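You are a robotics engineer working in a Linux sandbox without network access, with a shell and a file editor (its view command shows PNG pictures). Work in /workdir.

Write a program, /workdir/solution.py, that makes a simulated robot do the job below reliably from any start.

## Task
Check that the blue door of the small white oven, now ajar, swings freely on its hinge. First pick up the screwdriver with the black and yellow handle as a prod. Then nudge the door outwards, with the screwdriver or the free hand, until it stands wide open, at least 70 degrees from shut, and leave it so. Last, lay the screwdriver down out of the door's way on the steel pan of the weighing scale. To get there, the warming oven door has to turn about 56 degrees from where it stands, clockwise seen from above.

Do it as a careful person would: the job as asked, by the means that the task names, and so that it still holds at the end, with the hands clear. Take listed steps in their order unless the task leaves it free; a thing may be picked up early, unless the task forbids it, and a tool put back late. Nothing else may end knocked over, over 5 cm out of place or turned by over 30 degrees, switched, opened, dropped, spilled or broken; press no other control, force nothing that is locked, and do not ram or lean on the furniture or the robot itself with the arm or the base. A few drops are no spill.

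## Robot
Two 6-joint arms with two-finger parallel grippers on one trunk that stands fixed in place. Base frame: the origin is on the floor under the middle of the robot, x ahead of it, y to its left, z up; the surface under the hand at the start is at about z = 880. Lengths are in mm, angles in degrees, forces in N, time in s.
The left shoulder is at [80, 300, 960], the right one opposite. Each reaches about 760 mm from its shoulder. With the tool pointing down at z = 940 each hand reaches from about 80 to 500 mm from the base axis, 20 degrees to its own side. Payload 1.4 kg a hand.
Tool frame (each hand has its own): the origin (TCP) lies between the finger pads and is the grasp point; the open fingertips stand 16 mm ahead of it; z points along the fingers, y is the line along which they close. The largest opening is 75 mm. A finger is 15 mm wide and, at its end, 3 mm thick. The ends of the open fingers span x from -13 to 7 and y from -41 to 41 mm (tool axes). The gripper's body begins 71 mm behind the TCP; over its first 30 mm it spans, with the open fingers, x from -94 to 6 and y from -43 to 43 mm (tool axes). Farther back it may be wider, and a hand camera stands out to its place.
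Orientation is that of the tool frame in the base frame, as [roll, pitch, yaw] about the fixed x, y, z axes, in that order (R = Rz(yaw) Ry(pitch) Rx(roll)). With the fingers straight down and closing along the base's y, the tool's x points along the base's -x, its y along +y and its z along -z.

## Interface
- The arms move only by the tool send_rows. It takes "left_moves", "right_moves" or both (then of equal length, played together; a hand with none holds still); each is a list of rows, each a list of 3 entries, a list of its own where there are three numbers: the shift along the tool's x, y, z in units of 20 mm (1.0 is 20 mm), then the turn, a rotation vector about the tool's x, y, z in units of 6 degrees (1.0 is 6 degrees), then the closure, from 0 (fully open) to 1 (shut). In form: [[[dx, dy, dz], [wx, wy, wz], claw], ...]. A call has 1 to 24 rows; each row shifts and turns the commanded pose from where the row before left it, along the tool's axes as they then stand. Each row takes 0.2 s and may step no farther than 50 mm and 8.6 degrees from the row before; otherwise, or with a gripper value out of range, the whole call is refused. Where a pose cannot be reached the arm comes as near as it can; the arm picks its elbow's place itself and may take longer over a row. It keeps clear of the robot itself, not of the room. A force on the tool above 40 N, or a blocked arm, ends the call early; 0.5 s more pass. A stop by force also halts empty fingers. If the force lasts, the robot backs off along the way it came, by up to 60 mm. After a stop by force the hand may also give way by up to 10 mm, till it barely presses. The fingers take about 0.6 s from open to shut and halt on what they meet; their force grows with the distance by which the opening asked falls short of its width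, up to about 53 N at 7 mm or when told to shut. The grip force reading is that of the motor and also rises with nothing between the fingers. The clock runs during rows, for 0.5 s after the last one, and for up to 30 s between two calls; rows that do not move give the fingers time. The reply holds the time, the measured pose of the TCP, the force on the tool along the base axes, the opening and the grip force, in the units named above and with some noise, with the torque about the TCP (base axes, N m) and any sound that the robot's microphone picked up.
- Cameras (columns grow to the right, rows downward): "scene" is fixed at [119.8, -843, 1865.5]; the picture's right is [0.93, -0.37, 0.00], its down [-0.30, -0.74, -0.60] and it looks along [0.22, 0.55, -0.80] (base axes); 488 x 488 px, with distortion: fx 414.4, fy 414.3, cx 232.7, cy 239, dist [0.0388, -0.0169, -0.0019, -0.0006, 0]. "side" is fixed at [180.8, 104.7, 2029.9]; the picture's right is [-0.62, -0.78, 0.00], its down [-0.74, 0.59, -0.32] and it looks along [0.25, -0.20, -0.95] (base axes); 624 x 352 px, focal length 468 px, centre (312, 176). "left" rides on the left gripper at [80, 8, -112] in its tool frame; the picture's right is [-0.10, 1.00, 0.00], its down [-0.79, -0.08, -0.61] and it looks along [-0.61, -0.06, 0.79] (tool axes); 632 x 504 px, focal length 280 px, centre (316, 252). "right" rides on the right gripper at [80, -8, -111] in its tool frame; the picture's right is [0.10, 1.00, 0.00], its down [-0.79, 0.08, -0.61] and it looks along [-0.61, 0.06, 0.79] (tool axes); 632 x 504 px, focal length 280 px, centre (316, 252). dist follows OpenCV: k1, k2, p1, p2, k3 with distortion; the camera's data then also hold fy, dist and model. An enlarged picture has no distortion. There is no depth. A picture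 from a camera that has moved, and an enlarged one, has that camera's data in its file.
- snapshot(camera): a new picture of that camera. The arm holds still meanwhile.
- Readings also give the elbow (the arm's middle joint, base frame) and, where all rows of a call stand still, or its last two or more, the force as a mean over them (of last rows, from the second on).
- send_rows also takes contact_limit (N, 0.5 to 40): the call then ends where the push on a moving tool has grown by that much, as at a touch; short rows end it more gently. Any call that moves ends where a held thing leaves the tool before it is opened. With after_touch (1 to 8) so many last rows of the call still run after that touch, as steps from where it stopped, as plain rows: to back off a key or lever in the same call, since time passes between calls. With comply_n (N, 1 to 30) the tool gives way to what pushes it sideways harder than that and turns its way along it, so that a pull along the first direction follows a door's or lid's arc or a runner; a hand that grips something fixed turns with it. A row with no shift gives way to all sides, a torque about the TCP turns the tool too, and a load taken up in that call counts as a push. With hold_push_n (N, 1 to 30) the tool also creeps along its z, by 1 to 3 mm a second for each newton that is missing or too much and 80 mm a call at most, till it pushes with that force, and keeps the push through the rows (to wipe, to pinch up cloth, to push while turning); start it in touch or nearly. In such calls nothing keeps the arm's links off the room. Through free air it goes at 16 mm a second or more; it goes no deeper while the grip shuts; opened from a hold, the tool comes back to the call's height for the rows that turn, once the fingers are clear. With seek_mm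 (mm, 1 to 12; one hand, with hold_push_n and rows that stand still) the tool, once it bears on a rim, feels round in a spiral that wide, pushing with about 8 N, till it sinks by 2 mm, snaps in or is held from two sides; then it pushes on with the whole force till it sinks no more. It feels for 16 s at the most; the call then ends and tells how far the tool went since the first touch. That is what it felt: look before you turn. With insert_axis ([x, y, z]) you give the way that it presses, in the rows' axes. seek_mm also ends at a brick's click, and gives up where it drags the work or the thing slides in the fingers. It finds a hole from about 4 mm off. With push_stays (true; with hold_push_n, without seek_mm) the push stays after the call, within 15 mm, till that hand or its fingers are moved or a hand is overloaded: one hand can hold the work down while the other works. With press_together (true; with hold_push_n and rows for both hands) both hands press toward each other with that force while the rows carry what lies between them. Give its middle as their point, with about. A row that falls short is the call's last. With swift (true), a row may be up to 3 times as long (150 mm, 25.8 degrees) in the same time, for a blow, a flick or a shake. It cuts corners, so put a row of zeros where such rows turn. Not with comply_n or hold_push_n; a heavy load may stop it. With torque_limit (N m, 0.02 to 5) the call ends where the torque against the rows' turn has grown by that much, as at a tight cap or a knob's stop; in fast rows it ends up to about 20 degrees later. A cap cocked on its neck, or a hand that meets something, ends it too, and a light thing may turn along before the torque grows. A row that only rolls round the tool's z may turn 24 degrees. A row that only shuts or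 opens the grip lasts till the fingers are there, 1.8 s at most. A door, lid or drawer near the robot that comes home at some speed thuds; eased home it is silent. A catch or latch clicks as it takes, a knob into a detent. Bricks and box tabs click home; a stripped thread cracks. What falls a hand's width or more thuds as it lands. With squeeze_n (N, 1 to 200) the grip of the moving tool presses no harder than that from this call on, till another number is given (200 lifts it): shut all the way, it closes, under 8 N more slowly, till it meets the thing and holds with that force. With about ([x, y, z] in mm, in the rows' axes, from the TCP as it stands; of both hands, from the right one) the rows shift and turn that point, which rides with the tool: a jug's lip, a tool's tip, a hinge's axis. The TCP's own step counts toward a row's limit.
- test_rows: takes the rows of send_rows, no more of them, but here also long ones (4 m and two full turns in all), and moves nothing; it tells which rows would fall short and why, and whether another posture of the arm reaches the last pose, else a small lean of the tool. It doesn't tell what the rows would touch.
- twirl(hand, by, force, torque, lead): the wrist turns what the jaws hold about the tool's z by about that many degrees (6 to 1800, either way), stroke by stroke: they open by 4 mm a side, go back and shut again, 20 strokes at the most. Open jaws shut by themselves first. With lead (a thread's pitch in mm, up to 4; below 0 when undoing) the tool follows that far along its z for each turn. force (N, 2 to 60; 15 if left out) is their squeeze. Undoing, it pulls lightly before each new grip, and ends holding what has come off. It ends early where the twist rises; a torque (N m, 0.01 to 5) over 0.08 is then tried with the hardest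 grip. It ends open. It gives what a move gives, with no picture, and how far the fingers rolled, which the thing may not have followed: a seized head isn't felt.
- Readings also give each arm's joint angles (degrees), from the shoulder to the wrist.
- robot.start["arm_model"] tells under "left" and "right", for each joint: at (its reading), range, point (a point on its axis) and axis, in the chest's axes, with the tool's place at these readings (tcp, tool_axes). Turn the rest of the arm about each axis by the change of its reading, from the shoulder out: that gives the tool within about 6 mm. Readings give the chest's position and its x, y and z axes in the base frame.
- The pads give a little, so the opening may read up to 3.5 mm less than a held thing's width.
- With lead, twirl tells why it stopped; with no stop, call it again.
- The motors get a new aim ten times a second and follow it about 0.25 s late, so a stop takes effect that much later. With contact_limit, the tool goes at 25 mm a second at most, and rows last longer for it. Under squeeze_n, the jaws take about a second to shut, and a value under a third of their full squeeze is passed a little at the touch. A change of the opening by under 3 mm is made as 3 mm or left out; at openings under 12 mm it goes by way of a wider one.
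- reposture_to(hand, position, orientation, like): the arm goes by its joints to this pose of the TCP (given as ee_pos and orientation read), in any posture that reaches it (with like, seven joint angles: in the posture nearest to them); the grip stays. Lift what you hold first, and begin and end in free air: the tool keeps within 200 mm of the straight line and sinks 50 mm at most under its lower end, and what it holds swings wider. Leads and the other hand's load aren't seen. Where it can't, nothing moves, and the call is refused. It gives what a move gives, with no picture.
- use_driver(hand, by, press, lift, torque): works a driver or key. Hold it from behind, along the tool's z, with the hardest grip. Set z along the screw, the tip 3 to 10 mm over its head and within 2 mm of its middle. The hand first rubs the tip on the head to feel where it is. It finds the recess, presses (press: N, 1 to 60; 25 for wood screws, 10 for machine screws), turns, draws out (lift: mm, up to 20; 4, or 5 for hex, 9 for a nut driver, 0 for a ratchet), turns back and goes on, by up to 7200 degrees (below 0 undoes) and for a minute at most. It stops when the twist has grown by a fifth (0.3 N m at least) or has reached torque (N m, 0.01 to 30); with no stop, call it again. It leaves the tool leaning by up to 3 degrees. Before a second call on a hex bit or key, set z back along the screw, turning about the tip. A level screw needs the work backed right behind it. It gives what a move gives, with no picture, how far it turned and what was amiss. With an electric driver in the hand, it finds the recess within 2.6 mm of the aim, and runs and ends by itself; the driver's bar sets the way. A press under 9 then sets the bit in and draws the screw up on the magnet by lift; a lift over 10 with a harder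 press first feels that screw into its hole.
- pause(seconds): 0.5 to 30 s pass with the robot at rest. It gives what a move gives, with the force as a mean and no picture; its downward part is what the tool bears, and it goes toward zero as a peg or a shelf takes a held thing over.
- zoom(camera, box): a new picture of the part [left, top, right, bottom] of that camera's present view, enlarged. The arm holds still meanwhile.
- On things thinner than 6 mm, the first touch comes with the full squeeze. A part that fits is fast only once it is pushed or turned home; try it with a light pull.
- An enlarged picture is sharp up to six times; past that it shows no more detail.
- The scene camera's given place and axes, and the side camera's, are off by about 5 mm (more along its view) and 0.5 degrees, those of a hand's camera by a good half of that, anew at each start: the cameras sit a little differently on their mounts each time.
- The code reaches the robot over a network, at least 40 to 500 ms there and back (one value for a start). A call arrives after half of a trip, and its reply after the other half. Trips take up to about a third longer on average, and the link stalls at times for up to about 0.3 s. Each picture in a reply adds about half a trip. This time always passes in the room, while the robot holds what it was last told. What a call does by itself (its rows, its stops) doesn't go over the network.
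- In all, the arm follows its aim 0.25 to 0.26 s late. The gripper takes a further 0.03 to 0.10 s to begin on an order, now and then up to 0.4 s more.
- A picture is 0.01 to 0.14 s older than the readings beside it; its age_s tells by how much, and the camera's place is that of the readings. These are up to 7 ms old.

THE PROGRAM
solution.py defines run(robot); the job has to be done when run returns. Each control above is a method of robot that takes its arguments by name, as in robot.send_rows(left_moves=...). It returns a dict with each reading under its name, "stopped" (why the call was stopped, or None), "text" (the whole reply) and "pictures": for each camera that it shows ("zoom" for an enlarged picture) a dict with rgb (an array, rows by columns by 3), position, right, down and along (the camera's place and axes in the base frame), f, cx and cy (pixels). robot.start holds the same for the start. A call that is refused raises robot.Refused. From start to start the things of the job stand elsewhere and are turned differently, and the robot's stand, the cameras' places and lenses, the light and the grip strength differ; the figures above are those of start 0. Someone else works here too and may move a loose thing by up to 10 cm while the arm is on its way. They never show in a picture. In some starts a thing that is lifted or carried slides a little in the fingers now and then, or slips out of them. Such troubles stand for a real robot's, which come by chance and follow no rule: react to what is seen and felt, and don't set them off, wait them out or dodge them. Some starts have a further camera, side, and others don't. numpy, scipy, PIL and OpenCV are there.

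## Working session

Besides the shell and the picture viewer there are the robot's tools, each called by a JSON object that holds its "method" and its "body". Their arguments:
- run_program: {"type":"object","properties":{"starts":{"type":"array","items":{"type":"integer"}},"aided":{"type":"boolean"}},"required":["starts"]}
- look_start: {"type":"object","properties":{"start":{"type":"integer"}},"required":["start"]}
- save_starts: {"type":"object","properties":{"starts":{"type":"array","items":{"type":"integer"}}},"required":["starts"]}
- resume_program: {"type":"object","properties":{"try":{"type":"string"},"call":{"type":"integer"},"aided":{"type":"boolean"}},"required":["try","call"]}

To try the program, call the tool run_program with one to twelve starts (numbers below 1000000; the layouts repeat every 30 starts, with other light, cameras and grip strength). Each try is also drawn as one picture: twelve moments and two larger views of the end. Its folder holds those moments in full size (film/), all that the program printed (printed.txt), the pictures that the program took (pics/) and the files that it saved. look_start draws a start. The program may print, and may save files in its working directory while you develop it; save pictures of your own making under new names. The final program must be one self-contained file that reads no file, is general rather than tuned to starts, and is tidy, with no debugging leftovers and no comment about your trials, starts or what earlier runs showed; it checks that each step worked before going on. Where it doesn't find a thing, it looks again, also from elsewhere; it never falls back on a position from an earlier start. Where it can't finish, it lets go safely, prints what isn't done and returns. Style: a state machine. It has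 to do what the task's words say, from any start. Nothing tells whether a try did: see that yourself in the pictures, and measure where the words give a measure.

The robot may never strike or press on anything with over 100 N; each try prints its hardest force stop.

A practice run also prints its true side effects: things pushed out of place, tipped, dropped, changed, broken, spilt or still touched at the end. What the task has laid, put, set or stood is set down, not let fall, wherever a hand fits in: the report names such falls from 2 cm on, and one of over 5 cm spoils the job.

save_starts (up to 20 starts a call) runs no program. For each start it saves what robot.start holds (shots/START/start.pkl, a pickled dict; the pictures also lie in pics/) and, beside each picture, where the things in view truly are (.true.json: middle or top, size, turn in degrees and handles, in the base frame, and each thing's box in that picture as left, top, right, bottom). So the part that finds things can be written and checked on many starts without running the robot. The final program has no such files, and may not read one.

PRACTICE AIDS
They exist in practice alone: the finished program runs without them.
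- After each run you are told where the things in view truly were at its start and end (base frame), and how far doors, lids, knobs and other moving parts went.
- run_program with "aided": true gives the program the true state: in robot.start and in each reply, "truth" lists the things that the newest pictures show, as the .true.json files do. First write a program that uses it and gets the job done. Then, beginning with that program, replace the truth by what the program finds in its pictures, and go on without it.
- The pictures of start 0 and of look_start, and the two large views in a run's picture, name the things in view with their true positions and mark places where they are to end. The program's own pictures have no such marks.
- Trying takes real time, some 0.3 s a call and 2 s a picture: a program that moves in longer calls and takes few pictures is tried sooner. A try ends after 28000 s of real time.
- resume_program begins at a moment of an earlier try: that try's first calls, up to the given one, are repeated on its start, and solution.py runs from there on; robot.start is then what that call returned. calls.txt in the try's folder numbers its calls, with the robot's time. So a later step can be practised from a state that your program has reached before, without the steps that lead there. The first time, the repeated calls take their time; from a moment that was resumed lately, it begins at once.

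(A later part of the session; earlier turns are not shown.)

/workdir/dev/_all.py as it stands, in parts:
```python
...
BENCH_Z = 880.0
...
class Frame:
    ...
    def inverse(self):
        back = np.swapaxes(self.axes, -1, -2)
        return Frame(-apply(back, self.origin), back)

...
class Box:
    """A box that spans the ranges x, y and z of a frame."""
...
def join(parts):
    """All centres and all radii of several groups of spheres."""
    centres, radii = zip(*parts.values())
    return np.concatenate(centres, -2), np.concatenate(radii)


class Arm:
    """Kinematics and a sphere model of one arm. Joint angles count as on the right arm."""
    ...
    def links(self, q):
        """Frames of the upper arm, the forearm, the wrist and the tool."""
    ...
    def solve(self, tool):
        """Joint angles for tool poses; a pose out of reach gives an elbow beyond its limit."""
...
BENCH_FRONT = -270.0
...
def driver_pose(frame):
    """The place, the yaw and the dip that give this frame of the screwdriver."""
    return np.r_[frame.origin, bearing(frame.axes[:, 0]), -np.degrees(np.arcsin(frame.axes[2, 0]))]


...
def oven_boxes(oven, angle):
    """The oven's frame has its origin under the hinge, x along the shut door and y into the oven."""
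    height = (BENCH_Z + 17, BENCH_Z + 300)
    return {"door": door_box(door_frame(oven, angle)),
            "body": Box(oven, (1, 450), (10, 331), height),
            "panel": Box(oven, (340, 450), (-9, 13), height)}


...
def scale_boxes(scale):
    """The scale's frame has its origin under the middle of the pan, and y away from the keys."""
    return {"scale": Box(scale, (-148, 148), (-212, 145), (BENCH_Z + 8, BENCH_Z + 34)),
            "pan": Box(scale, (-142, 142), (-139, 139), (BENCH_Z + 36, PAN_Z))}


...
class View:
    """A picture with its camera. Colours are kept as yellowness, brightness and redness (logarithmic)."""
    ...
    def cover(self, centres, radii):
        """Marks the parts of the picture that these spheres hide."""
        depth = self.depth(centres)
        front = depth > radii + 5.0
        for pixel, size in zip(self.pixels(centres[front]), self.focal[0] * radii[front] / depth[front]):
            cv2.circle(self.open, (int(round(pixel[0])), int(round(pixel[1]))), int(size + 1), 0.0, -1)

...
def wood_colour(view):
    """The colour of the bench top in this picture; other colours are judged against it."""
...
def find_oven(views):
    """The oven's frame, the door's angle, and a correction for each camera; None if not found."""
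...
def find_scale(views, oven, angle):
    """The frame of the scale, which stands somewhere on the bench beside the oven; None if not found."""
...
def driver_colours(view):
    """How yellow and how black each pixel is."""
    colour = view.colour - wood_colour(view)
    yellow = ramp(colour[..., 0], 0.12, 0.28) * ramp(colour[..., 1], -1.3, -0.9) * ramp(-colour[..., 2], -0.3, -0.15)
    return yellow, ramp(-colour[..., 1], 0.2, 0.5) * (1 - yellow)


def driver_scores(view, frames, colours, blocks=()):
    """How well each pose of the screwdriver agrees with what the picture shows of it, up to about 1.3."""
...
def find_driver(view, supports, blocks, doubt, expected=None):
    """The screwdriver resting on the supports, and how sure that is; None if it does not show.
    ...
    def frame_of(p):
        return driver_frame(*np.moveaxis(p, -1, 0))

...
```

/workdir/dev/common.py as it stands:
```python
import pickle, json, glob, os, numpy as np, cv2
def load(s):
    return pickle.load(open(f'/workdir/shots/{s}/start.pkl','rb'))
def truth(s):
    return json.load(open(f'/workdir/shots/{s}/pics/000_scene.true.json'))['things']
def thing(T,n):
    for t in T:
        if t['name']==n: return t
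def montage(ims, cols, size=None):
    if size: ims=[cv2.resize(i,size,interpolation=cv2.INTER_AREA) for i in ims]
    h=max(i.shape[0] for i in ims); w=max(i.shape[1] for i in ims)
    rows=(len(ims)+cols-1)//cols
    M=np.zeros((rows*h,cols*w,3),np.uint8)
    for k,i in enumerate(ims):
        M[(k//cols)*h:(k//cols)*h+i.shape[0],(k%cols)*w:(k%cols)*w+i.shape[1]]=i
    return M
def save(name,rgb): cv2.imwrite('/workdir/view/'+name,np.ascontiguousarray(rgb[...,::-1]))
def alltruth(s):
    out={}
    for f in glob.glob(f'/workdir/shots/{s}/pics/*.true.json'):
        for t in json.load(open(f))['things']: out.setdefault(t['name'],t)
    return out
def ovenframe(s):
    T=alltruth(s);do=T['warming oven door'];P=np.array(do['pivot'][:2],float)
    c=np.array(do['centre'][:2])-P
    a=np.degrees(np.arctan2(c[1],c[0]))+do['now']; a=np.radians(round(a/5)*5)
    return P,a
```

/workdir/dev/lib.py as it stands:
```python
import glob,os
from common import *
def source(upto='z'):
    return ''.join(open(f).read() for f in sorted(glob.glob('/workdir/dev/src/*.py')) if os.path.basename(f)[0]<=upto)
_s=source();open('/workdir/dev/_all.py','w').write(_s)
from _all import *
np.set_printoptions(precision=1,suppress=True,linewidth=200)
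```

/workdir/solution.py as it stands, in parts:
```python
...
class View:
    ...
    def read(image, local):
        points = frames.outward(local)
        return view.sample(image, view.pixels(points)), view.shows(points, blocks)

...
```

{"method": "run_program", "body": {"starts": [1021,1022,1023,1024,1025,1026,1027,1028,1029]}}

```text
start 1021: the program ran to its end; ended at 103 s after 54 calls; force stops 0; side effects: none; picture: runs/031_start1021/film.png
truly, at the start (base frame, mm): flat screwdriver middle [511.0, -401.0, 895.0], turned -124.0 degrees; warming oven door middle [753.0, -141.0, 1037.0], turned to 30.0 degrees (shut 0.0, open 100.0); parts scale pan top [342.0, -625.0, 930.0], turned 135.0 degrees; scale power key middle [173.0, -540.0, 914.0], slid to -0.0 (shut 0.0, open 2.0); scale tare key middle [137.0, -576.0, 914.0], slid to -0.0 (shut 0.0, open 2.0); parts scale middle [317.0, -600.0, 905.0], turned 135.0 degrees; skirted relay middle [71.0, -679.0, 903.0], turned 135.0 degrees; skirted relay middle [21.0, -728.0, 903.0], turned 135.0 degrees; relay test key middle [88.0, -795.0, 930.0], slid to -0.0 (shut 0.0, open 2.0); relay tester middle [131.0, -838.0, 911.0], turned 135.0 degrees; skirted relay middle [-28.0, -778.0, 903.0], turned 135.0 degrees
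truly, at the end (base frame, mm): flat screwdriver middle [325.0, -625.0, 945.0], turned -175.0 degrees; warming oven door middle [791.0, 16.0, 1037.0], turned to 86.5 degrees (shut 0.0, open 100.0); parts scale pan top [342.0, -625.0, 930.0], turned 135.0 degrees
truly, parts that move: warming oven door turns from 0 (shut) to 100 (open) degrees: 30 at the start, 30 to 86.5 on the way, 86.5 at the end; scale power key slides from 0 (shut) to 2 (open) mm: -0 at the start, -0 to -0 on the way, -0 at the end; scale tare key slides from 0 (shut) to 2 (open) mm: -0 at the start, -0 to -0 on the way, -0 at the end; relay test key slides from 0 (shut) to 2 (open) mm: -0 at the start, -0 to -0 on the way, -0 at the end; warming oven dial turns from 0 (shut) to 135 (open) degrees: 0 at the start, 0 to 0 on the way, 0 at the end; left checking bench drawer slides from 0 (shut) to 465 (open) mm: 0 at the start, 0 to 0 on the way, 0 at the end
State: survey
State: assess
State: choose
State: reach
State: aim
Setback: the screwdriver is not under the hand
State: recover
State: withdraw
State: survey
State: assess
State: choose
State: reach
State: aim
State: grasp
State: check_grip
State: line_up
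State: push
State: check_door
State: check_grip
State: lay
State: withdraw
State: survey
State: assess
State: report
Done: the door stands 86 degrees from shut
Done: the screwdriver lies on the pan

start 1022: the program ran to its end; ended at 78 s after 40 calls; force stops 0; side effects: none; picture: runs/031_start1022/film.png
truly, at the start (base frame, mm): flat screwdriver middle [541.0, -312.0, 895.0], turned -27.0 degrees; warming oven door middle [753.0, -141.0, 1037.0], turned to 30.0 degrees (shut 0.0, open 100.0); parts scale pan top [325.0, -608.0, 930.0], turned 135.0 degrees; scale power key middle [156.0, -523.0, 914.0], slid to -0.0 (shut 0.0, open 2.0); scale tare key middle [120.0, -559.0, 914.0], slid to -0.0 (shut 0.0, open 2.0); parts scale middle [301.0, -583.0, 905.0], turned 135.0 degrees; skirted relay middle [71.0, -679.0, 903.0], turned 135.0 degrees; skirted relay middle [21.0, -728.0, 903.0], turned 135.0 degrees; relay test key middle [88.0, -795.0, 930.0], slid to -0.0 (shut 0.0, open 2.0); relay tester middle [131.0, -838.0, 911.0], turned 135.0 degrees; skirted relay middle [-28.0, -778.0, 903.0], turned 135.0 degrees; middle checking bench drawer middle [119.0, -826.0, 757.0], slid to 0.0 (shut 0.0, open 465.0); red reject bin middle [506.0, -817.0, 942.0], turned 135.0 degrees; warming oven dial middle [622.0, -361.0, 985.0], turned to 0.0 degrees (shut 0.0, open 135.0)
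truly, at the end (base frame, mm): flat screwdriver middle [360.0, -592.0, 945.0], turned -13.0 degrees; warming oven door middle [790.0, 15.0, 1037.0], turned to 86.1 degrees (shut 0.0, open 100.0); parts scale pan top [325.0, -608.0, 930.0], turned 135.0 degrees
truly, parts that move: warming oven door turns from 0 (shut) to 100 (open) degrees: 30 at the start, 30 to 86.1 on the way, 86.1 at the end; scale power key slides from 0 (shut) to 2 (open) mm: -0 at the start, -0 to -0 on the way, -0 at the end; scale tare key slides from 0 (shut) to 2 (open) mm: -0 at the start, -0 to -0 on the way, -0 at the end; relay test key slides from 0 (shut) to 2 (open) mm: -0 at the start, -0 to -0 on the way, -0 at the end; middle checking bench drawer slides from 0 (shut) to 465 (open) mm: 0 at the start, 0 to 0 on the way, 0 at the end; warming oven dial turns from 0 (shut) to 135 (open) degrees: 0 at the start, 0 to 0 on the way, 0 at the end; left checking bench drawer slides from 0 (shut) to 465 (open) mm: 0 at the start, 0 to 0 on the way, 0 at the end
State: survey
State: assess
State: choose
State: reach
State: aim
State: grasp
State: check_grip
State: line_up
State: push
State: check_door
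State: check_grip
State: lay
State: withdraw
State: survey
State: assess
State: report
Done: the door stands 86 degrees from shut
Done: the screwdriver lies on the pan

start 1023: the program ran to its end; ended at 91 s after 50 calls; force stops 0; side effects: none; picture: runs/031_start1023/film.png
truly, at the start (base frame, mm): flat screwdriver middle [473.0, -320.0, 895.0], turned -59.0 degrees; warming oven door middle [753.0, -141.0, 1037.0], turned to 30.0 degrees (shut 0.0, open 100.0); parts scale pan top [400.0, -682.0, 930.0], turned 135.0 degrees; scale power key middle [230.0, -598.0, 914.0], slid to -0.0 (shut 0.0, open 2.0); scale tare key middle [194.0, -633.0, 914.0], slid to -0.0 (shut 0.0, open 2.0); skirted relay middle [71.0, -679.0, 903.0], turned 135.0 degrees; parts scale middle [375.0, -658.0, 905.0], turned 135.0 degrees; skirted relay middle [21.0, -728.0, 903.0], turned 135.0 degrees; relay test key middle [88.0, -795.0, 930.0], slid to -0.0 (shut 0.0, open 2.0); relay tester middle [131.0, -838.0, 911.0], turned 135.0 degrees; skirted relay middle [-28.0, -778.0, 903.0], turned 135.0 degrees; middle checking bench drawer middle [119.0, -826.0, 757.0], slid to 0.0 (shut 0.0, open 465.0); warming oven dial middle [622.0, -361.0, 985.0], turned to 0.0 degrees (shut 0.0, open 135.0)
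truly, at the end (base frame, mm): flat screwdriver middle [417.0, -678.0, 945.0], turned 3.0 degrees; warming oven door middle [790.0, 15.0, 1037.0], turned to 86.0 degrees (shut 0.0, open 100.0); parts scale pan top [400.0, -682.0, 930.0], turned 135.0 degrees
truly, parts that move: warming oven door turns from 0 (shut) to 100 (open) degrees: 30 at the start, 30 to 86 on the way, 86 at the end; scale power key slides from 0 (shut) to 2 (open) mm: -0 at the start, -0 to -0 on the way, -0 at the end; scale tare key slides from 0 (shut) to 2 (open) mm: -0 at the start, -0 to -0 on the way, -0 at the end; relay test key slides from 0 (shut) to 2 (open) mm: -0 at the start, -0 to -0 on the way, -0 at the end; middle checking bench drawer slides from 0 (shut) to 465 (open) mm: 0 at the start, 0 to 0 on the way, 0 at the end; warming oven dial turns from 0 (shut) to 135 (open) degrees: 0 at the start, 0 to 0 on the way, 0 at the end; left checking bench drawer slides from 0 (shut) to 465 (open) mm: 0 at the start, 0 to 0 on the way, 0 at the end
State: survey
State: assess
State: choose
State: reach
State: aim
State: choose
State: reach
State: aim
State: grasp
State: check_grip
State: line_up
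State: push
State: check_door
State: check_grip
State: lay
State: withdraw
State: survey
State: assess
State: report
Done: the door stands 86 degrees from shut
Done: the screwdriver lies on the pan

start 1024: the program ran to its end; ended at 78 s after 42 calls; force stops 0; side effects: none; picture: runs/031_start1024/film.png
truly, at the start (base frame, mm): flat screwdriver middle [457.0, -451.0, 895.0], turned -43.0 degrees; warming oven door middle [718.0, -176.0, 1037.0], turned to 30.0 degrees (shut 0.0, open 100.0); parts scale pan top [313.0, -666.0, 930.0], turned 135.0 degrees; scale power key middle [143.0, -581.0, 914.0], slid to -0.0 (shut 0.0, open 2.0); scale tare key middle [107.0, -617.0, 914.0], slid to -0.0 (shut 0.0, open 2.0); parts scale middle [288.0, -641.0, 905.0], turned 135.0 degrees; skirted relay middle [35.0, -714.0, 903.0], turned 135.0 degrees; skirted relay middle [-14.0, -764.0, 903.0], turned 135.0 degrees; relay tester middle [95.0, -873.0, 911.0], turned 135.0 degrees; skirted relay middle [-64.0, -813.0, 903.0], turned 135.0 degrees; warming oven dial middle [587.0, -396.0, 985.0], turned to 0.0 degrees (shut 0.0, open 135.0)
truly, at the end (base frame, mm): flat screwdriver middle [323.0, -693.0, 945.0], turned -79.0 degrees; warming oven door middle [755.0, -20.0, 1037.0], turned to 86.5 degrees (shut 0.0, open 100.0); parts scale pan top [313.0, -666.0, 930.0], turned 135.0 degrees
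truly, parts that move: warming oven door turns from 0 (shut) to 100 (open) degrees: 30 at the start, 30 to 86.5 on the way, 86.5 at the end; scale power key slides from 0 (shut) to 2 (open) mm: -0 at the start, -0 to -0 on the way, -0 at the end; scale tare key slides from 0 (shut) to 2 (open) mm: -0 at the start, -0 to -0 on the way, -0 at the end; warming oven dial turns from 0 (shut) to 135 (open) degrees: 0 at the start, 0 to 0 on the way, 0 at the end; left checking bench drawer slides from 0 (shut) to 465 (open) mm: 0 at the start, 0 to 0 on the way, 0 at the end; middle checking bench drawer slides from 0 (shut) to 465 (open) mm: 0 at the start, 0 to 0 on the way, 0 at the end; relay test key slides from 0 (shut) to 2 (open) mm: -0 at the start, -0 to -0 on the way, -0 at the end
State: survey
State: assess
State: choose
State: reach
State: aim
State: grasp
State: check_grip
State: line_up
State: push
State: check_door
State: check_grip
State: lay
State: withdraw
State: survey
State: assess
State: report
Done: the door stands 86 degrees from shut
Done: the screwdriver lies on the pan

start 1025: the program ran to its end; ended at 150 s after 73 calls; force stops 0; side effects: none; picture: runs/031_start1025/film.png
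truly, at the start (base frame, mm): flat screwdriver middle [609.0, 98.0, 895.0], turned -104.0 degrees; warming oven door middle [632.0, 333.0, 1037.0], turned to 30.0 degrees (shut 0.0, open 100.0); parts scale pan top [735.0, -261.0, 930.0], turned -180.0 degrees; scale power key middle [555.0, -321.0, 914.0], slid to -0.0 (shut 0.0, open 2.0); scale tare key middle [555.0, -371.0, 914.0], slid to -0.0 (shut 0.0, open 2.0); skirted relay middle [530.0, -530.0, 903.0], turned -180.0 degrees; parts scale middle [700.0, -261.0, 905.0], turned -180.0 degrees; relay test key middle [625.0, -600.0, 930.0], slid to -0.0 (shut 0.0, open 2.0); left checking bench drawer middle [668.0, 72.0, 757.0], slid to 0.0 (shut 0.0, open 465.0); warming oven dial middle [695.0, 85.0, 985.0], turned to 0.0 degrees (shut 0.0, open 135.0); skirted relay middle [530.0, -670.0, 903.0], turned -180.0 degrees; relay tester middle [685.0, -600.0, 911.0], turned 180.0 degrees; middle checking bench drawer middle [668.0, -600.0, 757.0], slid to 0.0 (shut 0.0, open 465.0)
truly, at the end (base frame, mm): flat screwdriver middle [723.0, -228.0, 943.0], turned 31.0 degrees; warming oven door middle [548.0, 471.0, 1037.0], turned to 86.6 degrees (shut 0.0, open 100.0); parts scale pan top [735.0, -261.0, 930.0], turned 180.0 degrees; skirted relay middle [530.0, -530.0, 903.0], turned -180.0 degrees; skirted relay middle [530.0, -600.0, 903.0], turned -180.0 degrees; skirted relay middle [530.0, -670.0, 903.0], turned -180.0 degrees; scale tare key middle [555.0, -371.0, 914.0], slid to -0.0 (shut 0.0, open 2.0); scale power key middle [555.0, -321.0, 914.0], slid to -0.0 (shut 0.0, open 2.0); relay test key middle [625.0, -600.0, 930.0], slid to -0.0 (shut 0.0, open 2.0); tool battery pack middle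 [540.0, -780.0, 924.0], turned -180.0 degrees
truly, parts that move: warming oven door turns from 0 (shut) to 100 (open) degrees: 30 at the start, 30 to 86.6 on the way, 86.6 at the end; scale power key slides from 0 (shut) to 2 (open) mm: -0 at the start, -0 to -0 on the way, -0 at the end; scale tare key slides from 0 (shut) to 2 (open) mm: -0 at the start, -0 to -0 on the way, -0 at the end; relay test key slides from 0 (shut) to 2 (open) mm: -0 at the start, -0 to -0 on the way, -0 at the end; left checking bench drawer slides from 0 (shut) to 465 (open) mm: 0 at the start, 0 to 0 on the way, 0 at the end; warming oven dial turns from 0 (shut) to 135 (open) degrees: 0 at the start, 0 to 0 on the way, 0 at the end; middle checking bench drawer slides from 0 (shut) to 465 (open) mm: 0 at the start, 0 to 0 on the way, 0 at the end
State: survey
State: assess
State: choose
State: reach
State: aim
State: grasp
State: check_grip
State: relay
State: withdraw
State: survey
State: assess
State: choose
State: reach
State: aim
State: grasp
State: check_grip
State: line_up
State: push
State: check_door
State: check_grip
State: lay
State: withdraw
State: survey
State: assess
State: report
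Done: the door stands 87 degrees from shut
Done: the screwdriver lies on the pan

start 1026: the program ran to its end; ended at 78 s after 41 calls; force stops 0; side effects: none; picture: runs/031_start1026/film.png
truly, at the start (base frame, mm): flat screwdriver middle [436.0, -413.0, 895.0], turned -167.0 degrees; warming oven door middle [753.0, -212.0, 1037.0], turned to 30.0 degrees (shut 0.0, open 100.0); parts scale pan top [308.0, -661.0, 930.0], turned 135.0 degrees; scale power key middle [138.0, -576.0, 914.0], slid to -0.0 (shut 0.0, open 2.0); scale tare key middle [103.0, -612.0, 914.0], slid to -0.0 (shut 0.0, open 2.0); parts scale middle [283.0, -636.0, 905.0], turned 135.0 degrees; skirted relay middle [71.0, -750.0, 903.0], turned 135.0 degrees; skirted relay middle [21.0, -799.0, 903.0], turned 135.0 degrees; skirted relay middle [-28.0, -849.0, 903.0], turned 135.0 degrees; relay tester middle [131.0, -909.0, 911.0], turned 135.0 degrees
truly, at the end (base frame, mm): flat screwdriver middle [309.0, -669.0, 945.0], turned 89.0 degrees; warming oven door middle [787.0, -59.0, 1037.0], turned to 84.5 degrees (shut 0.0, open 100.0); parts scale pan top [308.0, -661.0, 930.0], turned 135.0 degrees
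truly, parts that move: warming oven door turns from 0 (shut) to 100 (open) degrees: 30 at the start, 30 to 84.5 on the way, 84.5 at the end; scale power key slides from 0 (shut) to 2 (open) mm: -0 at the start, -0 to -0 on the way, -0 at the end; scale tare key slides from 0 (shut) to 2 (open) mm: -0 at the start, -0 to -0 on the way, -0 at the end; warming oven dial turns from 0 (shut) to 135 (open) degrees: 0 at the start, 0 to 0 on the way, 0 at the end; left checking bench drawer slides from 0 (shut) to 465 (open) mm: 0 at the start, 0 to 0 on the way, 0 at the end; relay test key slides from 0 (shut) to 2 (open) mm: -0 at the start, -0 to -0 on the way, -0 at the end
State: survey
State: assess
State: choose
State: reach
State: aim
State: grasp
State: check_grip
State: line_up
State: push
State: check_door
State: check_grip
State: lay
State: withdraw
State: survey
State: assess
State: report
Done: the door stands 85 degrees from shut
Done: the screwdriver lies on the pan

start 1027: the program ran to its end; ended at 74 s after 41 calls; force stops 0; side effects: none; picture: runs/031_start1027/film.png
truly, at the start (base frame, mm): flat screwdriver middle [470.0, -354.0, 895.0], turned 44.0 degrees; warming oven door middle [753.0, -141.0, 1037.0], turned to 30.0 degrees (shut 0.0, open 100.0); parts scale pan top [410.0, -693.0, 930.0], turned 135.0 degrees; scale power key middle [240.0, -608.0, 914.0], slid to -0.0 (shut 0.0, open 2.0); scale tare key middle [205.0, -643.0, 914.0], slid to -0.0 (shut 0.0, open 2.0); skirted relay middle [71.0, -679.0, 903.0], turned 135.0 degrees; parts scale middle [385.0, -668.0, 905.0], turned 135.0 degrees; skirted relay middle [21.0, -728.0, 903.0], turned 135.0 degrees; relay test key middle [88.0, -795.0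, 930.0], slid to -0.0 (shut 0.0, open 2.0); relay tester middle [131.0, -838.0, 911.0], turned 135.0 degrees
truly, at the end (base frame, mm): flat screwdriver middle [399.0, -649.0, 945.0], turned 14.0 degrees; warming oven door middle [791.0, 16.0, 1037.0], turned to 86.6 degrees (shut 0.0, open 100.0); parts scale pan top [410.0, -693.0, 930.0], turned 135.0 degrees
truly, parts that move: warming oven door turns from 0 (shut) to 100 (open) degrees: 30 at the start, 30 to 86.6 on the way, 86.6 at the end; scale power key slides from 0 (shut) to 2 (open) mm: -0 at the start, -0 to -0 on the way, -0 at the end; scale tare key slides from 0 (shut) to 2 (open) mm: -0 at the start, -0 to -0 on the way, -0 at the end; relay test key slides from 0 (shut) to 2 (open) mm: -0 at the start, -0 to -0 on the way, -0 at the end; warming oven dial turns from 0 (shut) to 135 (open) degrees: 0 at the start, 0 to 0 on the way, 0 at the end; left checking bench drawer slides from 0 (shut) to 465 (open) mm: 0 at the start, 0 to 0 on the way, 0 at the end; middle checking bench drawer slides from 0 (shut) to 465 (open) mm: 0 at the start, 0 to 0 on the way, 0 at the end
State: survey
State: assess
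State: choose
State: reach
State: aim
State: grasp
State: check_grip
State: line_up
State: push
State: check_door
State: check_grip
State: lay
State: withdraw
State: survey
State: assess
State: report
Done: the door stands 87 degrees from shut
Done: the screwdriver lies on the pan

start 1028: the program ran to its end; ended at 75 s after 39 calls; force stops 0; side effects: none; picture: runs/031_start1028/film.png
truly, at the start (base frame, mm): flat screwdriver middle [374.0, -473.0, 895.0], turned -47.0 degrees; warming oven door middle [683.0, -212.0, 1037.0], turned to 30.0 degrees (shut 0.0, open 100.0); parts scale pan top [232.0, -656.0, 930.0], turned 135.0 degrees; scale power key middle [62.0, -571.0, 914.0], slid to -0.0 (shut 0.0, open 2.0); parts scale middle [207.0, -631.0, 905.0], turned 135.0 degrees; scale tare key middle [27.0, -607.0, 914.0], slid to -0.0 (shut 0.0, open 2.0); skirted relay middle [0.0, -750.0, 903.0], turned 135.0 degrees; skirted relay middle [-49.0, -799.0, 903.0], turned 135.0 degrees; relay tester middle [60.0, -909.0, 911.0], turned 135.0 degrees; warming oven dial middle [552.0, -432.0, 985.0], turned to 0.0 degrees (shut 0.0, open 135.0); skirted relay middle [-99.0, -849.0, 903.0], turned 135.0 degrees; red reject bin middle [412.0, -865.0, 942.0], turned 135.0 degrees; middle checking bench drawer middle [48.0, -896.0, 757.0], slid to 0.0 (shut 0.0, open 465.0); left checking bench drawer middle [523.0, -421.0, 757.0], slid to 0.0 (shut 0.0, open 465.0)
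truly, at the end (base frame, mm): flat screwdriver middle [248.0, -650.0, 945.0], turned 2.0 degrees; warming oven door middle [719.0, -56.0, 1037.0], turned to 86.0 degrees (shut 0.0, open 100.0); parts scale pan top [232.0, -656.0, 930.0], turned 135.0 degrees
truly, parts that move: warming oven door turns from 0 (shut) to 100 (open) degrees: 30 at the start, 30 to 86 on the way, 86 at the end; scale power key slides from 0 (shut) to 2 (open) mm: -0 at the start, -0 to -0 on the way, -0 at the end; scale tare key slides from 0 (shut) to 2 (open) mm: -0 at the start, -0 to -0 on the way, -0 at the end; warming oven dial turns from 0 (shut) to 135 (open) degrees: 0 at the start, 0 to 0 on the way, 0 at the end; middle checking bench drawer slides from 0 (shut) to 465 (open) mm: 0 at the start, 0 to 0 on the way, 0 at the end; left checking bench drawer slides from 0 (shut) to 465 (open) mm: 0 at the start, 0 to 0 on the way, 0 at the end
State: survey
State: assess
State: choose
State: reach
State: aim
State: grasp
State: check_grip
State: line_up
State: push
State: check_door
State: check_grip
State: lay
State: withdraw
State: survey
State: assess
State: report
Done: the door stands 86 degrees from shut
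Done: the screwdriver lies on the pan

start 1029: the program ran to its end; ended at 69 s after 38 calls; force stops 0; side effects: none; picture: runs/031_start1029/film.png
truly, at the start (base frame, mm): flat screwdriver middle [578.0, -363.0, 895.0], turned 24.0 degrees; warming oven door middle [753.0, -141.0, 1037.0], turned to 30.0 degrees (shut 0.0, open 100.0); parts scale pan top [405.0, -634.0, 930.0], turned 135.0 degrees; scale power key middle [235.0, -549.0, 914.0], slid to -0.0 (shut 0.0, open 2.0); scale tare key middle [200.0, -585.0, 914.0], slid to -0.0 (shut 0.0, open 2.0); skirted relay middle [71.0, -679.0, 903.0], turned 135.0 degrees; parts scale middle [380.0, -610.0, 905.0], turned 135.0 degrees; skirted relay middle [21.0, -728.0, 903.0], turned 135.0 degrees; relay tester middle [131.0, -838.0, 911.0], turned 135.0 degrees
truly, at the end (base frame, mm): flat screwdriver middle [421.0, -649.0, 945.0], turned -77.0 degrees; warming oven door middle [790.0, 15.0, 1037.0], turned to 86.1 degrees (shut 0.0, open 100.0); parts scale pan top [405.0, -634.0, 930.0], turned 135.0 degrees
truly, parts that move: warming oven door turns from 0 (shut) to 100 (open) degrees: 30 at the start, 30 to 86.1 on the way, 86.1 at the end; scale power key slides from 0 (shut) to 2 (open) mm: -0 at the start, -0 to -0 on the way, -0 at the end; scale tare key slides from 0 (shut) to 2 (open) mm: -0 at the start, -0 to -0 on the way, -0 at the end; warming oven dial turns from 0 (shut) to 135 (open) degrees: 0 at the start, 0 to 0 on the way, 0 at the end; left checking bench drawer slides from 0 (shut) to 465 (open) mm: 0 at the start, 0 to 0 on the way, 0 at the end
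State: survey
State: assess
State: choose
State: reach
State: aim
State: grasp
State: check_grip
State: line_up
State: push
State: check_door
State: check_grip
State: lay
State: withdraw
State: survey
State: assess
State: report
Done: the door stands 86 degrees from shut
Done: the screwdriver lies on the pan
```

View /workdir/runs/031_start1021/film.png

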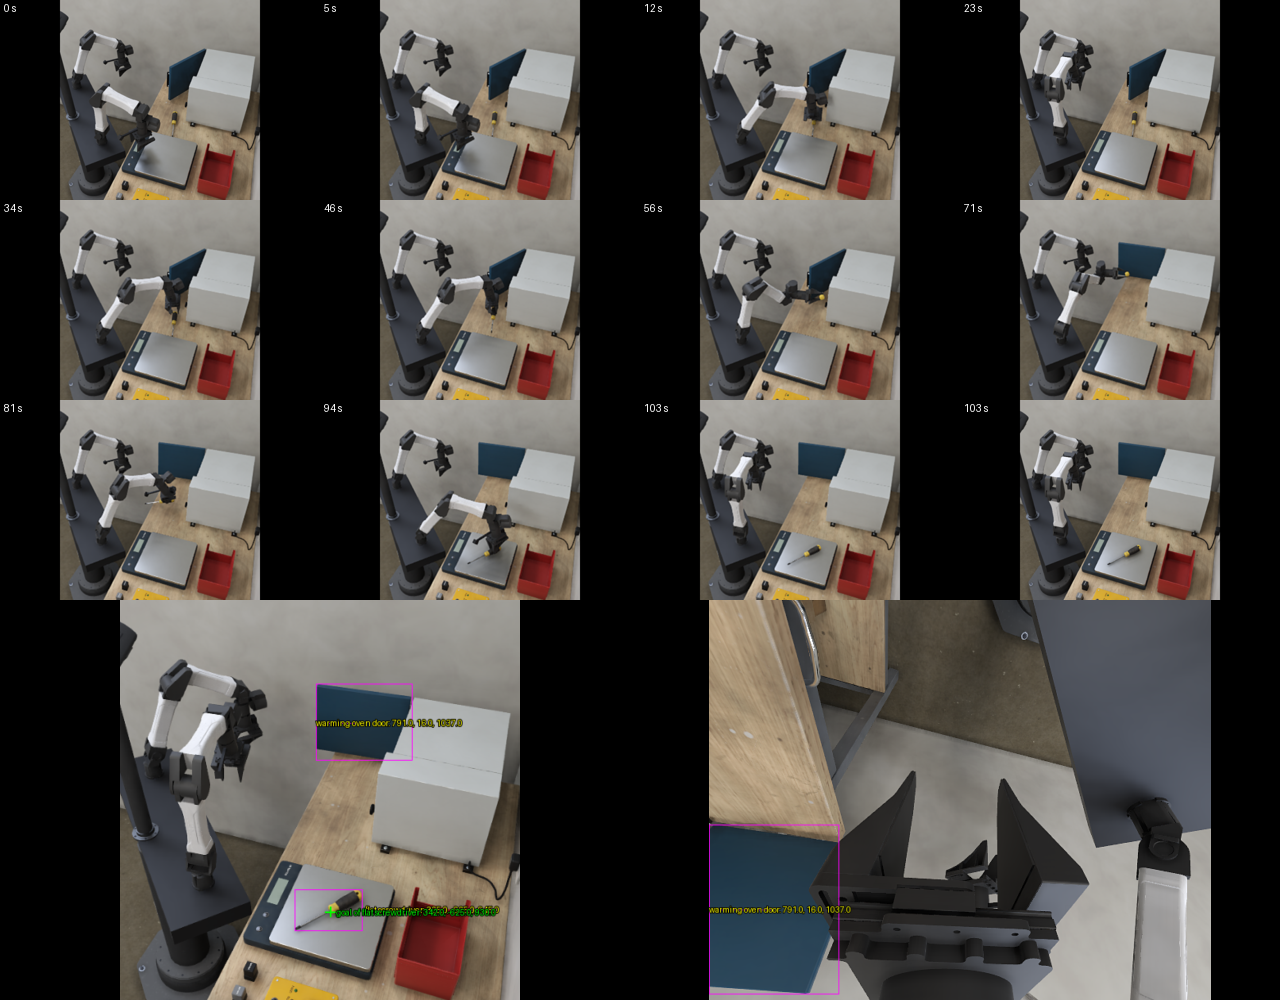

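View /workdir/runs/029_start1009/film.png

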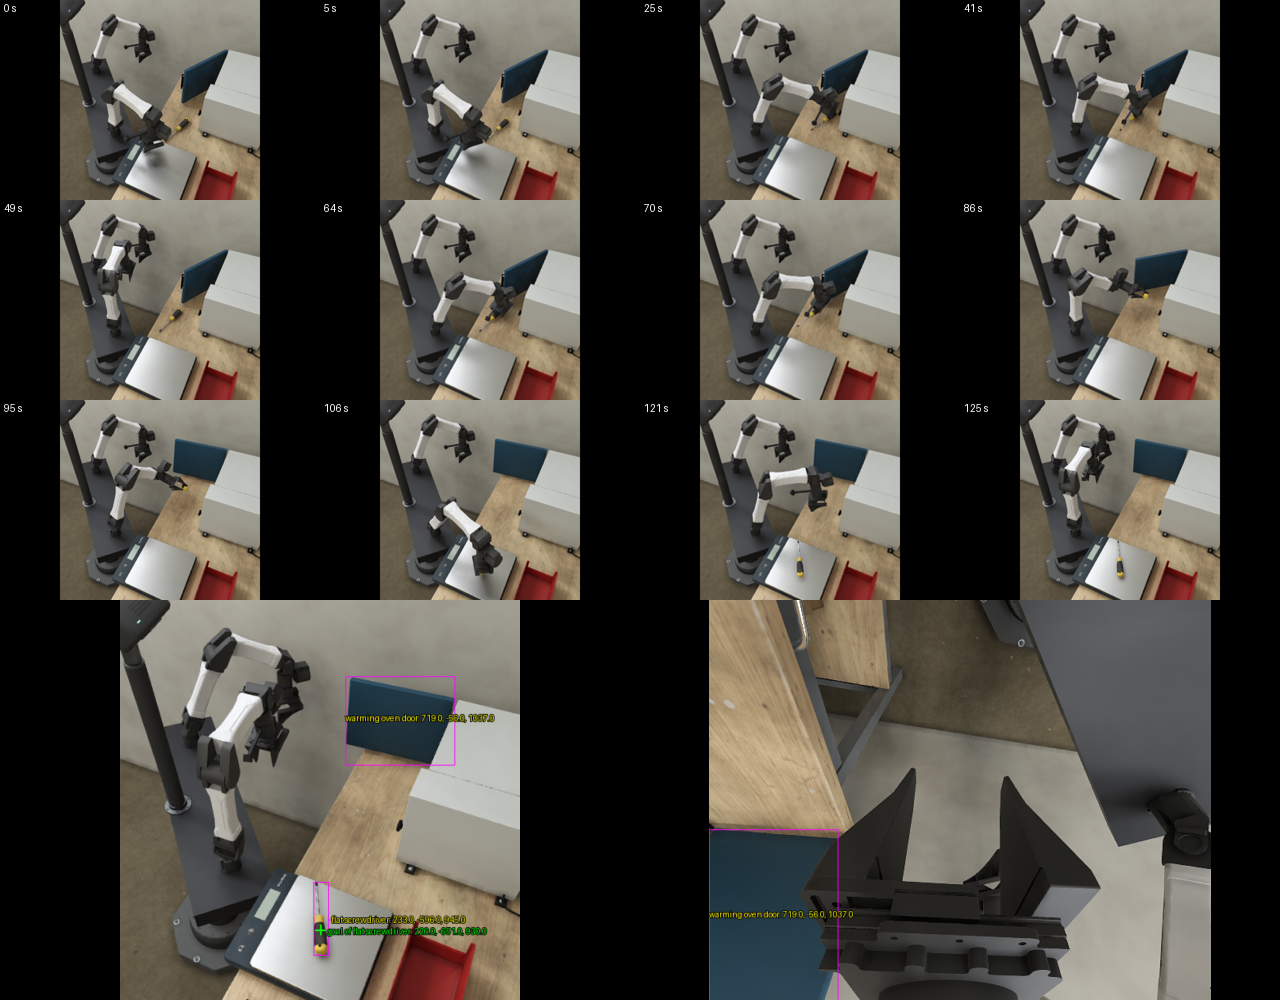

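View /workdir/runs/030_start1012/film.png

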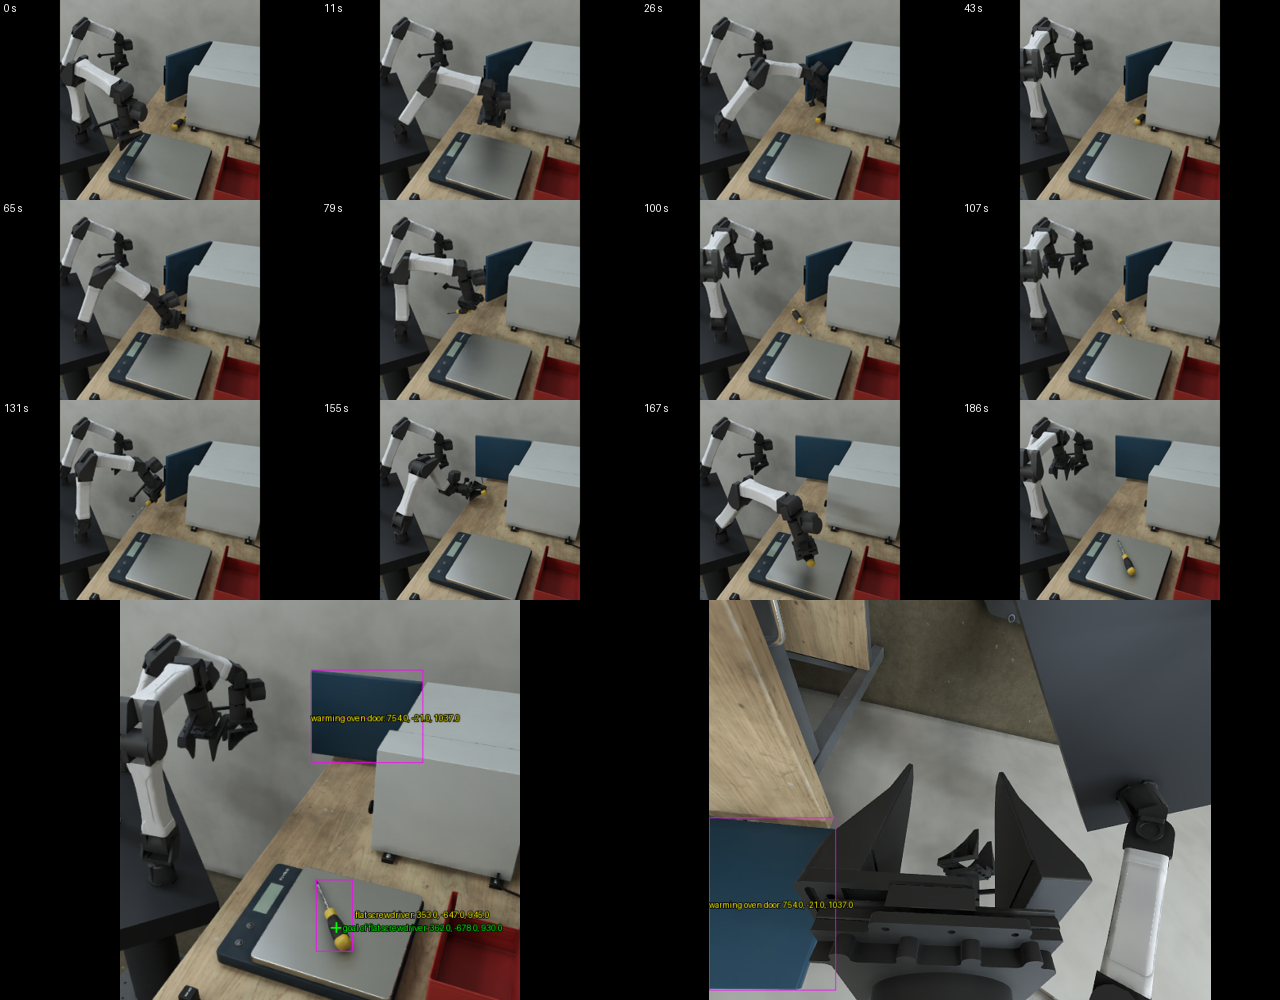

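```bash
cd /workdir; ls runs/031_start1021/pics; cmp solution.py runs/031_start1029/solution.py && cmp solution.py runs/029_start1000/solution.py && echo same; python3 - <<'EOF'
import ast,re
src=open('/workdir/solution.py').read()
t=ast.parse(src)
names=set()
for n in ast.walk(t):
    if isinstance(n,(ast.FunctionDef,ast.ClassDef)): names.add(n.name)
for n in t.body:
    if isinstance(n,ast.Assign):
        for x in ast.walk(n.targets[0]):
            if isinstance(x,ast.Name): names.add(x.id)
print('unused:',[n for n in names if len(re.findall(r'\b'+n+r'\b',src))<2])
print([l.strip() for l in src.splitlines() if '#' in l])
print([l.strip() for l in src.splitlines() if 'print(' in l or l.startswith(('import','from'))])
EOF
```

```text
000_left.json
000_left.png
000_right.json
000_right.png
000_scene.json
000_scene.png
000_side.json
000_side.png
001_scene.json
001_scene.png
002_side.json
002_side.png
007_right.json
007_right.png
011_right.json
011_right.png
018_scene.json
018_scene.png
019_side.json
019_side.png
024_right.json
024_right.png
028_right.json
028_right.png
034_right.json
034_right.png
040_right.json
040_right.png
046_scene.json
046_scene.png
047_side.json
047_side.png
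048_right.json
048_right.png
053_scene.json
053_scene.png
054_side.json
054_side.png
055_right.json
055_right.png
066_scene.json
066_scene.png
067_side.json
067_side.png
same
unused: ['__matmul__', '__getitem__']
['# ------------------------------------------------------------------------------------ geometry', '# ------------------------------------------------------------------------------------- the arms', '# ------------------------------------------------------------------------------------ the things', "# The screwdriver's frame: origin in the middle of the black grip, x towards the blade.", '# The spheres grow towards the blade, which strays the most when the handle shifts in the fingers.', '# ------------------------------------------------------------------------------------- pictures', '# ------------------------------------------------------------------------------- finding things', '# A slab looks the same from both ends; the hinge is at the end that puts the robot before the oven.', '# Each yellow patch may be either end of the handle, at any height at which it could rest.', '# ------------------------------------------------------------------------------------- planning', '# --------------------------------------------------------------------------- driving the robot', 'BRISK, STEADY, GENTLE = 38.0, 26.0, 10.0  # mm a row', '# --------------------------------------------------------------------------------------- the job', '# ---- what is known', '# ---- looking', '# ---- moving', '# ---- the states']
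['from collections import namedtuple', 'import cv2', 'import numpy as np', 'from scipy.linalg import block_diag', 'from scipy.spatial.transform import Rotation', 'print("State:", state.__name__)', 'print("Setback:", trouble)', 'print("Done:" if self.door_is_open() else "Not done:", door)', 'print("Done: the screwdriver lies on the pan")', 'print("Not done: the screwdriver is", "still in the hand" if self.holding() else "not seen on the pan")']
```

```bash
cd /workdir; python3 - <<'EOF'
from PIL import Image
ims=[Image.open(f'runs/031_start1021/pics/{n}.png').convert('RGB') for n in ('007_right','011_right')]
o=Image.new('RGB',(sum(i.width for i in ims),ims[0].height));x=0
for i in ims: o.paste(i,(x,0));x+=i.width
o.save('view/s1021_hand.png')
EOF
```

```text
(no output)
```

View /workdir/view/s1021_hand.png

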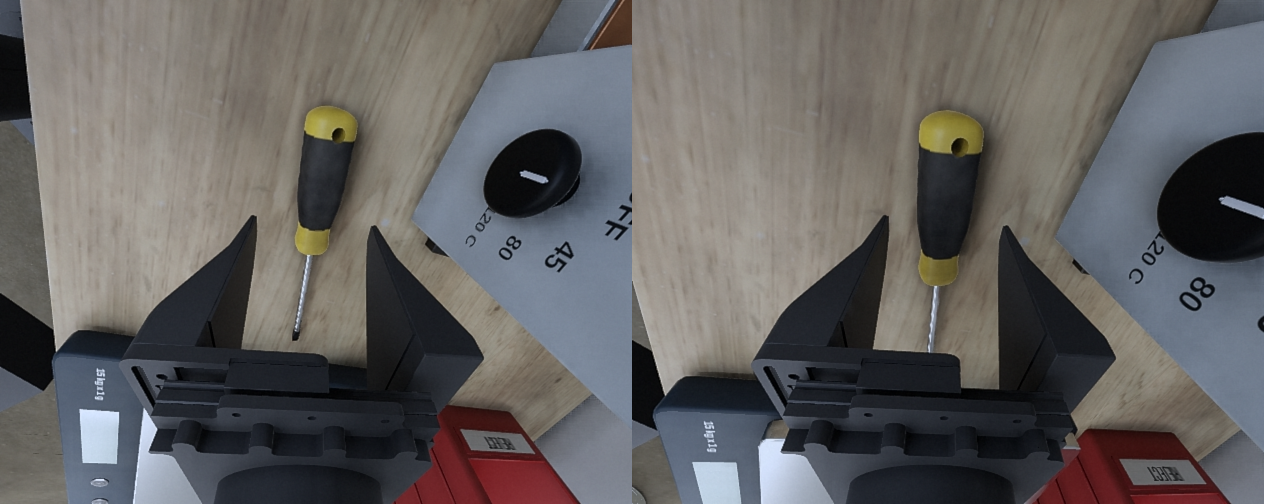

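```bash
cd /workdir/dev; cat ../runs/031_start1021/pics/011_right.json; echo; cat > t_miss.py <<'EOF'
from lib import *
import json,sys,_all
from PIL import Image
R='/workdir/runs/031_start1021/pics/'
def pic(n):
    j=json.load(open(R+n+'.json'));j['rgb']=np.array(Image.open(R+n+'.png').convert('RGB'));return j
d=load(21);arm=Arm('right',d)
views=[View(pic('001_scene')),View(pic('002_side'))]
o,a,cor=find_oven(views)
for v,c in zip(views,cor): v.frame=c@v.frame
S=find_scale(views,o,a)
sup=[Box(o,(-20,950),(BENCH_FRONT,200),(0,BENCH_Z)),*scale_boxes(S).values()];bl=list(oven_boxes(o,a).values())
exp=None
of=_all.fit_driver
def spy(view,frame_of,guess,mean,spread,blocks=()):
    r=of(view,frame_of,guess,mean,spread,blocks)
    col=driver_colours(view)
    print('    guess',guess,'score %.2f'%driver_scores(view,frame_of(guess),col,blocks),'->',r[0],'share %.2f n %d'%r[1:],'score %.2f'%driver_scores(view,frame_of(r[0]),col,blocks))
    return r
_all.fit_driver=spy
for n in ('007_right','011_right'):
    p=pic(n);v=View(p);tool=v.frame@arm.lens.inverse()
    parts=arm.parts(arm.links(arm.solve(tool)),61.)
    c,r=join({k:parts[k] for k in ('hand','fingers')});v.cover(c,r+1.5)
    print(n,'wood',np.round(wood_colour(v),2).tolist())
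    f=find_driver(v,sup,bl,(10.,4.),exp);print('  found',f and (driver_pose(f[0]),f[1]));exp=f[0] if f else exp
    y,b=driver_colours(v)
    Image.fromarray(np.hstack([p['rgb'],(np.dstack([y,b,1-v.open])*255).astype(np.uint8)])).save('/workdir/view/miss_%s.png'%n)
EOF
OMP_NUM_THREADS=1 python3 t_miss.py
```

```text
{"position": [558.6, -305.2, 1054.8], "right": [0.8305, -0.5405, 0.1348], "down": [-0.5322, -0.6985, 0.4784], "along": [-0.1644, -0.469, -0.8678], "f": 279.6, "cx": 316.0, "cy": 252.0, "age_s": 0.037}
007_right wood [0.3700000047683716, 4.630000114440918, 0.07999999821186066]
    guess [ 546.2 -363.5  892.6  230.9    4.8] score 1.20 -> [ 544.8 -362.8  892.6  231.4   -0.7] share 0.68 n 104 score 0.96
    guess [ 545.7 -361.6  896.3  233.2    5.4] score 1.17 -> [ 544.8 -362.7  892.8  231.5   -0.5] share 0.69 n 104 score 0.96
    guess [ 543.7 -366.9  882.8   50.4    6.6] score 0.72 -> [ 544.6 -360.4  899.8   54.     0.4] share 0.29 n 94 score 0.35
    guess [ 544.6 -366.6  880.6   51.4    0.6] score 0.72 -> [ 544.7 -360.5  899.3   54.6    0.6] share 0.29 n 92 score 0.35
    guess [ 546.1 -366.1  885.   230.2    0.9] score 1.13 -> [ 544.8 -362.8  892.7  231.3   -0.6] share 0.68 n 104 score 0.96
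  found (array([ 544.8, -362.7,  892.8, -128.5,   -0.5]), np.float64(1.3074486783051857))
011_right wood [0.5299999713897705, 4.690000057220459, 0.07000000029802322]
    guess [ 542.3 -364.8  887.9  233.2    1.4] score 0.49 -> [ 543.4 -363.9  892.2  231.9   -0.2] share 0.66 n 96 score 0.41
    guess [ 540.6 -370.   877.1   54.3    1.3] score 0.26 -> [ 543.9 -362.1  896.7   54.5    0. ] share 0.31 n 90 score 0.18
    guess [ 545.3 -360.   898.    56.1   -6.4] score 0.25 -> [ 543.9 -362.   896.7   54.8    0.1] share 0.30 n 90 score 0.18
    guess [ 544.4 -363.8  881.9  234.     8.8] score 0.44 -> [ 543.3 -363.9  892.2  232.1    0.2] share 0.65 n 96 score 0.41
    guess [ 548.  -368.1  893.   223.4    0.3] score 0.22 -> [ 544.  -364.3  892.4  231.     0.1] share 0.61 n 96 score 0.43
    guess [ 542.9 -364.1  890.1 -126.7    3.5] score 0.49 -> [ 543.3 -363.9  891.9 -128.1   -0.4] share 0.67 n 96 score 0.40
  found None
```

```bash
cd /workdir/dev; cat >> t_miss.py <<'EOF'
    colours = v.colour[::3, ::3][v.open[::3, ::3] > 0.5]
    bright = colours[colours[:, 1] > np.percentile(colours[:, 1], 90) - 0.7]
    h,e=np.histogram(bright[:,0],np.arange(-0.3,1.3,0.05));print(dict(zip(np.round(e,2).tolist(),h.tolist())))
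    print('handle',v.colour[130,320].tolist(),v.colour[270,305].tolist(),'wood',v.colour[100,200].tolist(),v.colour[180,400].tolist())
EOF
OMP_NUM_THREADS=1 python3 t_miss.py | grep -v guess
```

```text
007_right wood [0.3700000047683716, 4.630000114440918, 0.07999999821186066]
  found (array([ 544.8, -362.7,  892.8, -128.5,   -0.5]), np.float64(1.3074486783051857))
{-0.3: 12, -0.25: 587, -0.2: 3370, -0.15: 2688, -0.1: 912, -0.05: 147, -0.0: 455, 0.05: 8891, 0.1: 6094, 0.15: 409, 0.2: 14, 0.25: 13, 0.3: 68, 0.35: 28, 0.4: 10, 0.45: 13, 0.5: 19, 0.55: 28, 0.6: 24, 0.65: 46, 0.7: 29, 0.75: 38, 0.8: 23, 0.85: 1, 0.9: 0, 0.95: 0, 1.0: 0, 1.05: 0, 1.1: 0, 1.15: 0, 1.2: 0}
handle [0.47407829761505127, 5.046928405761719, 0.030454419553279877] [-0.07270839810371399, 5.256230354309082, -0.03030155785381794] wood [0.09414506703615189, 4.937283992767334, 0.054011646658182144] [0.0801776796579361, 4.992578983306885, 0.020438650622963905]
011_right wood [0.5299999713897705, 4.690000057220459, 0.07000000029802322]
  found None
{-0.3: 16, -0.25: 275, -0.2: 2719, -0.15: 2968, -0.1: 413, -0.05: 213, -0.0: 349, 0.05: 8606, 0.1: 7098, 0.15: 512, 0.2: 18, 0.25: 9, 0.3: 9, 0.35: 9, 0.4: 13, 0.45: 17, 0.5: 33, 0.55: 27, 0.6: 39, 0.65: 58, 0.7: 34, 0.75: 57, 0.8: 46, 0.85: 11, 0.9: 0, 0.95: 0, 1.0: 0, 1.05: 0, 1.1: 0, 1.15: 0, 1.2: 0}
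handle [0.7282270789146423, 4.773285388946533, 0.0625012144446373] [0.6647465825080872, 4.50685977935791, 0.09858815371990204] wood [0.0844140276312828, 4.736663818359375, 0.07527544349431992] [0.10999614000320435, 4.8486504554748535, 0.043136369436979294]
```

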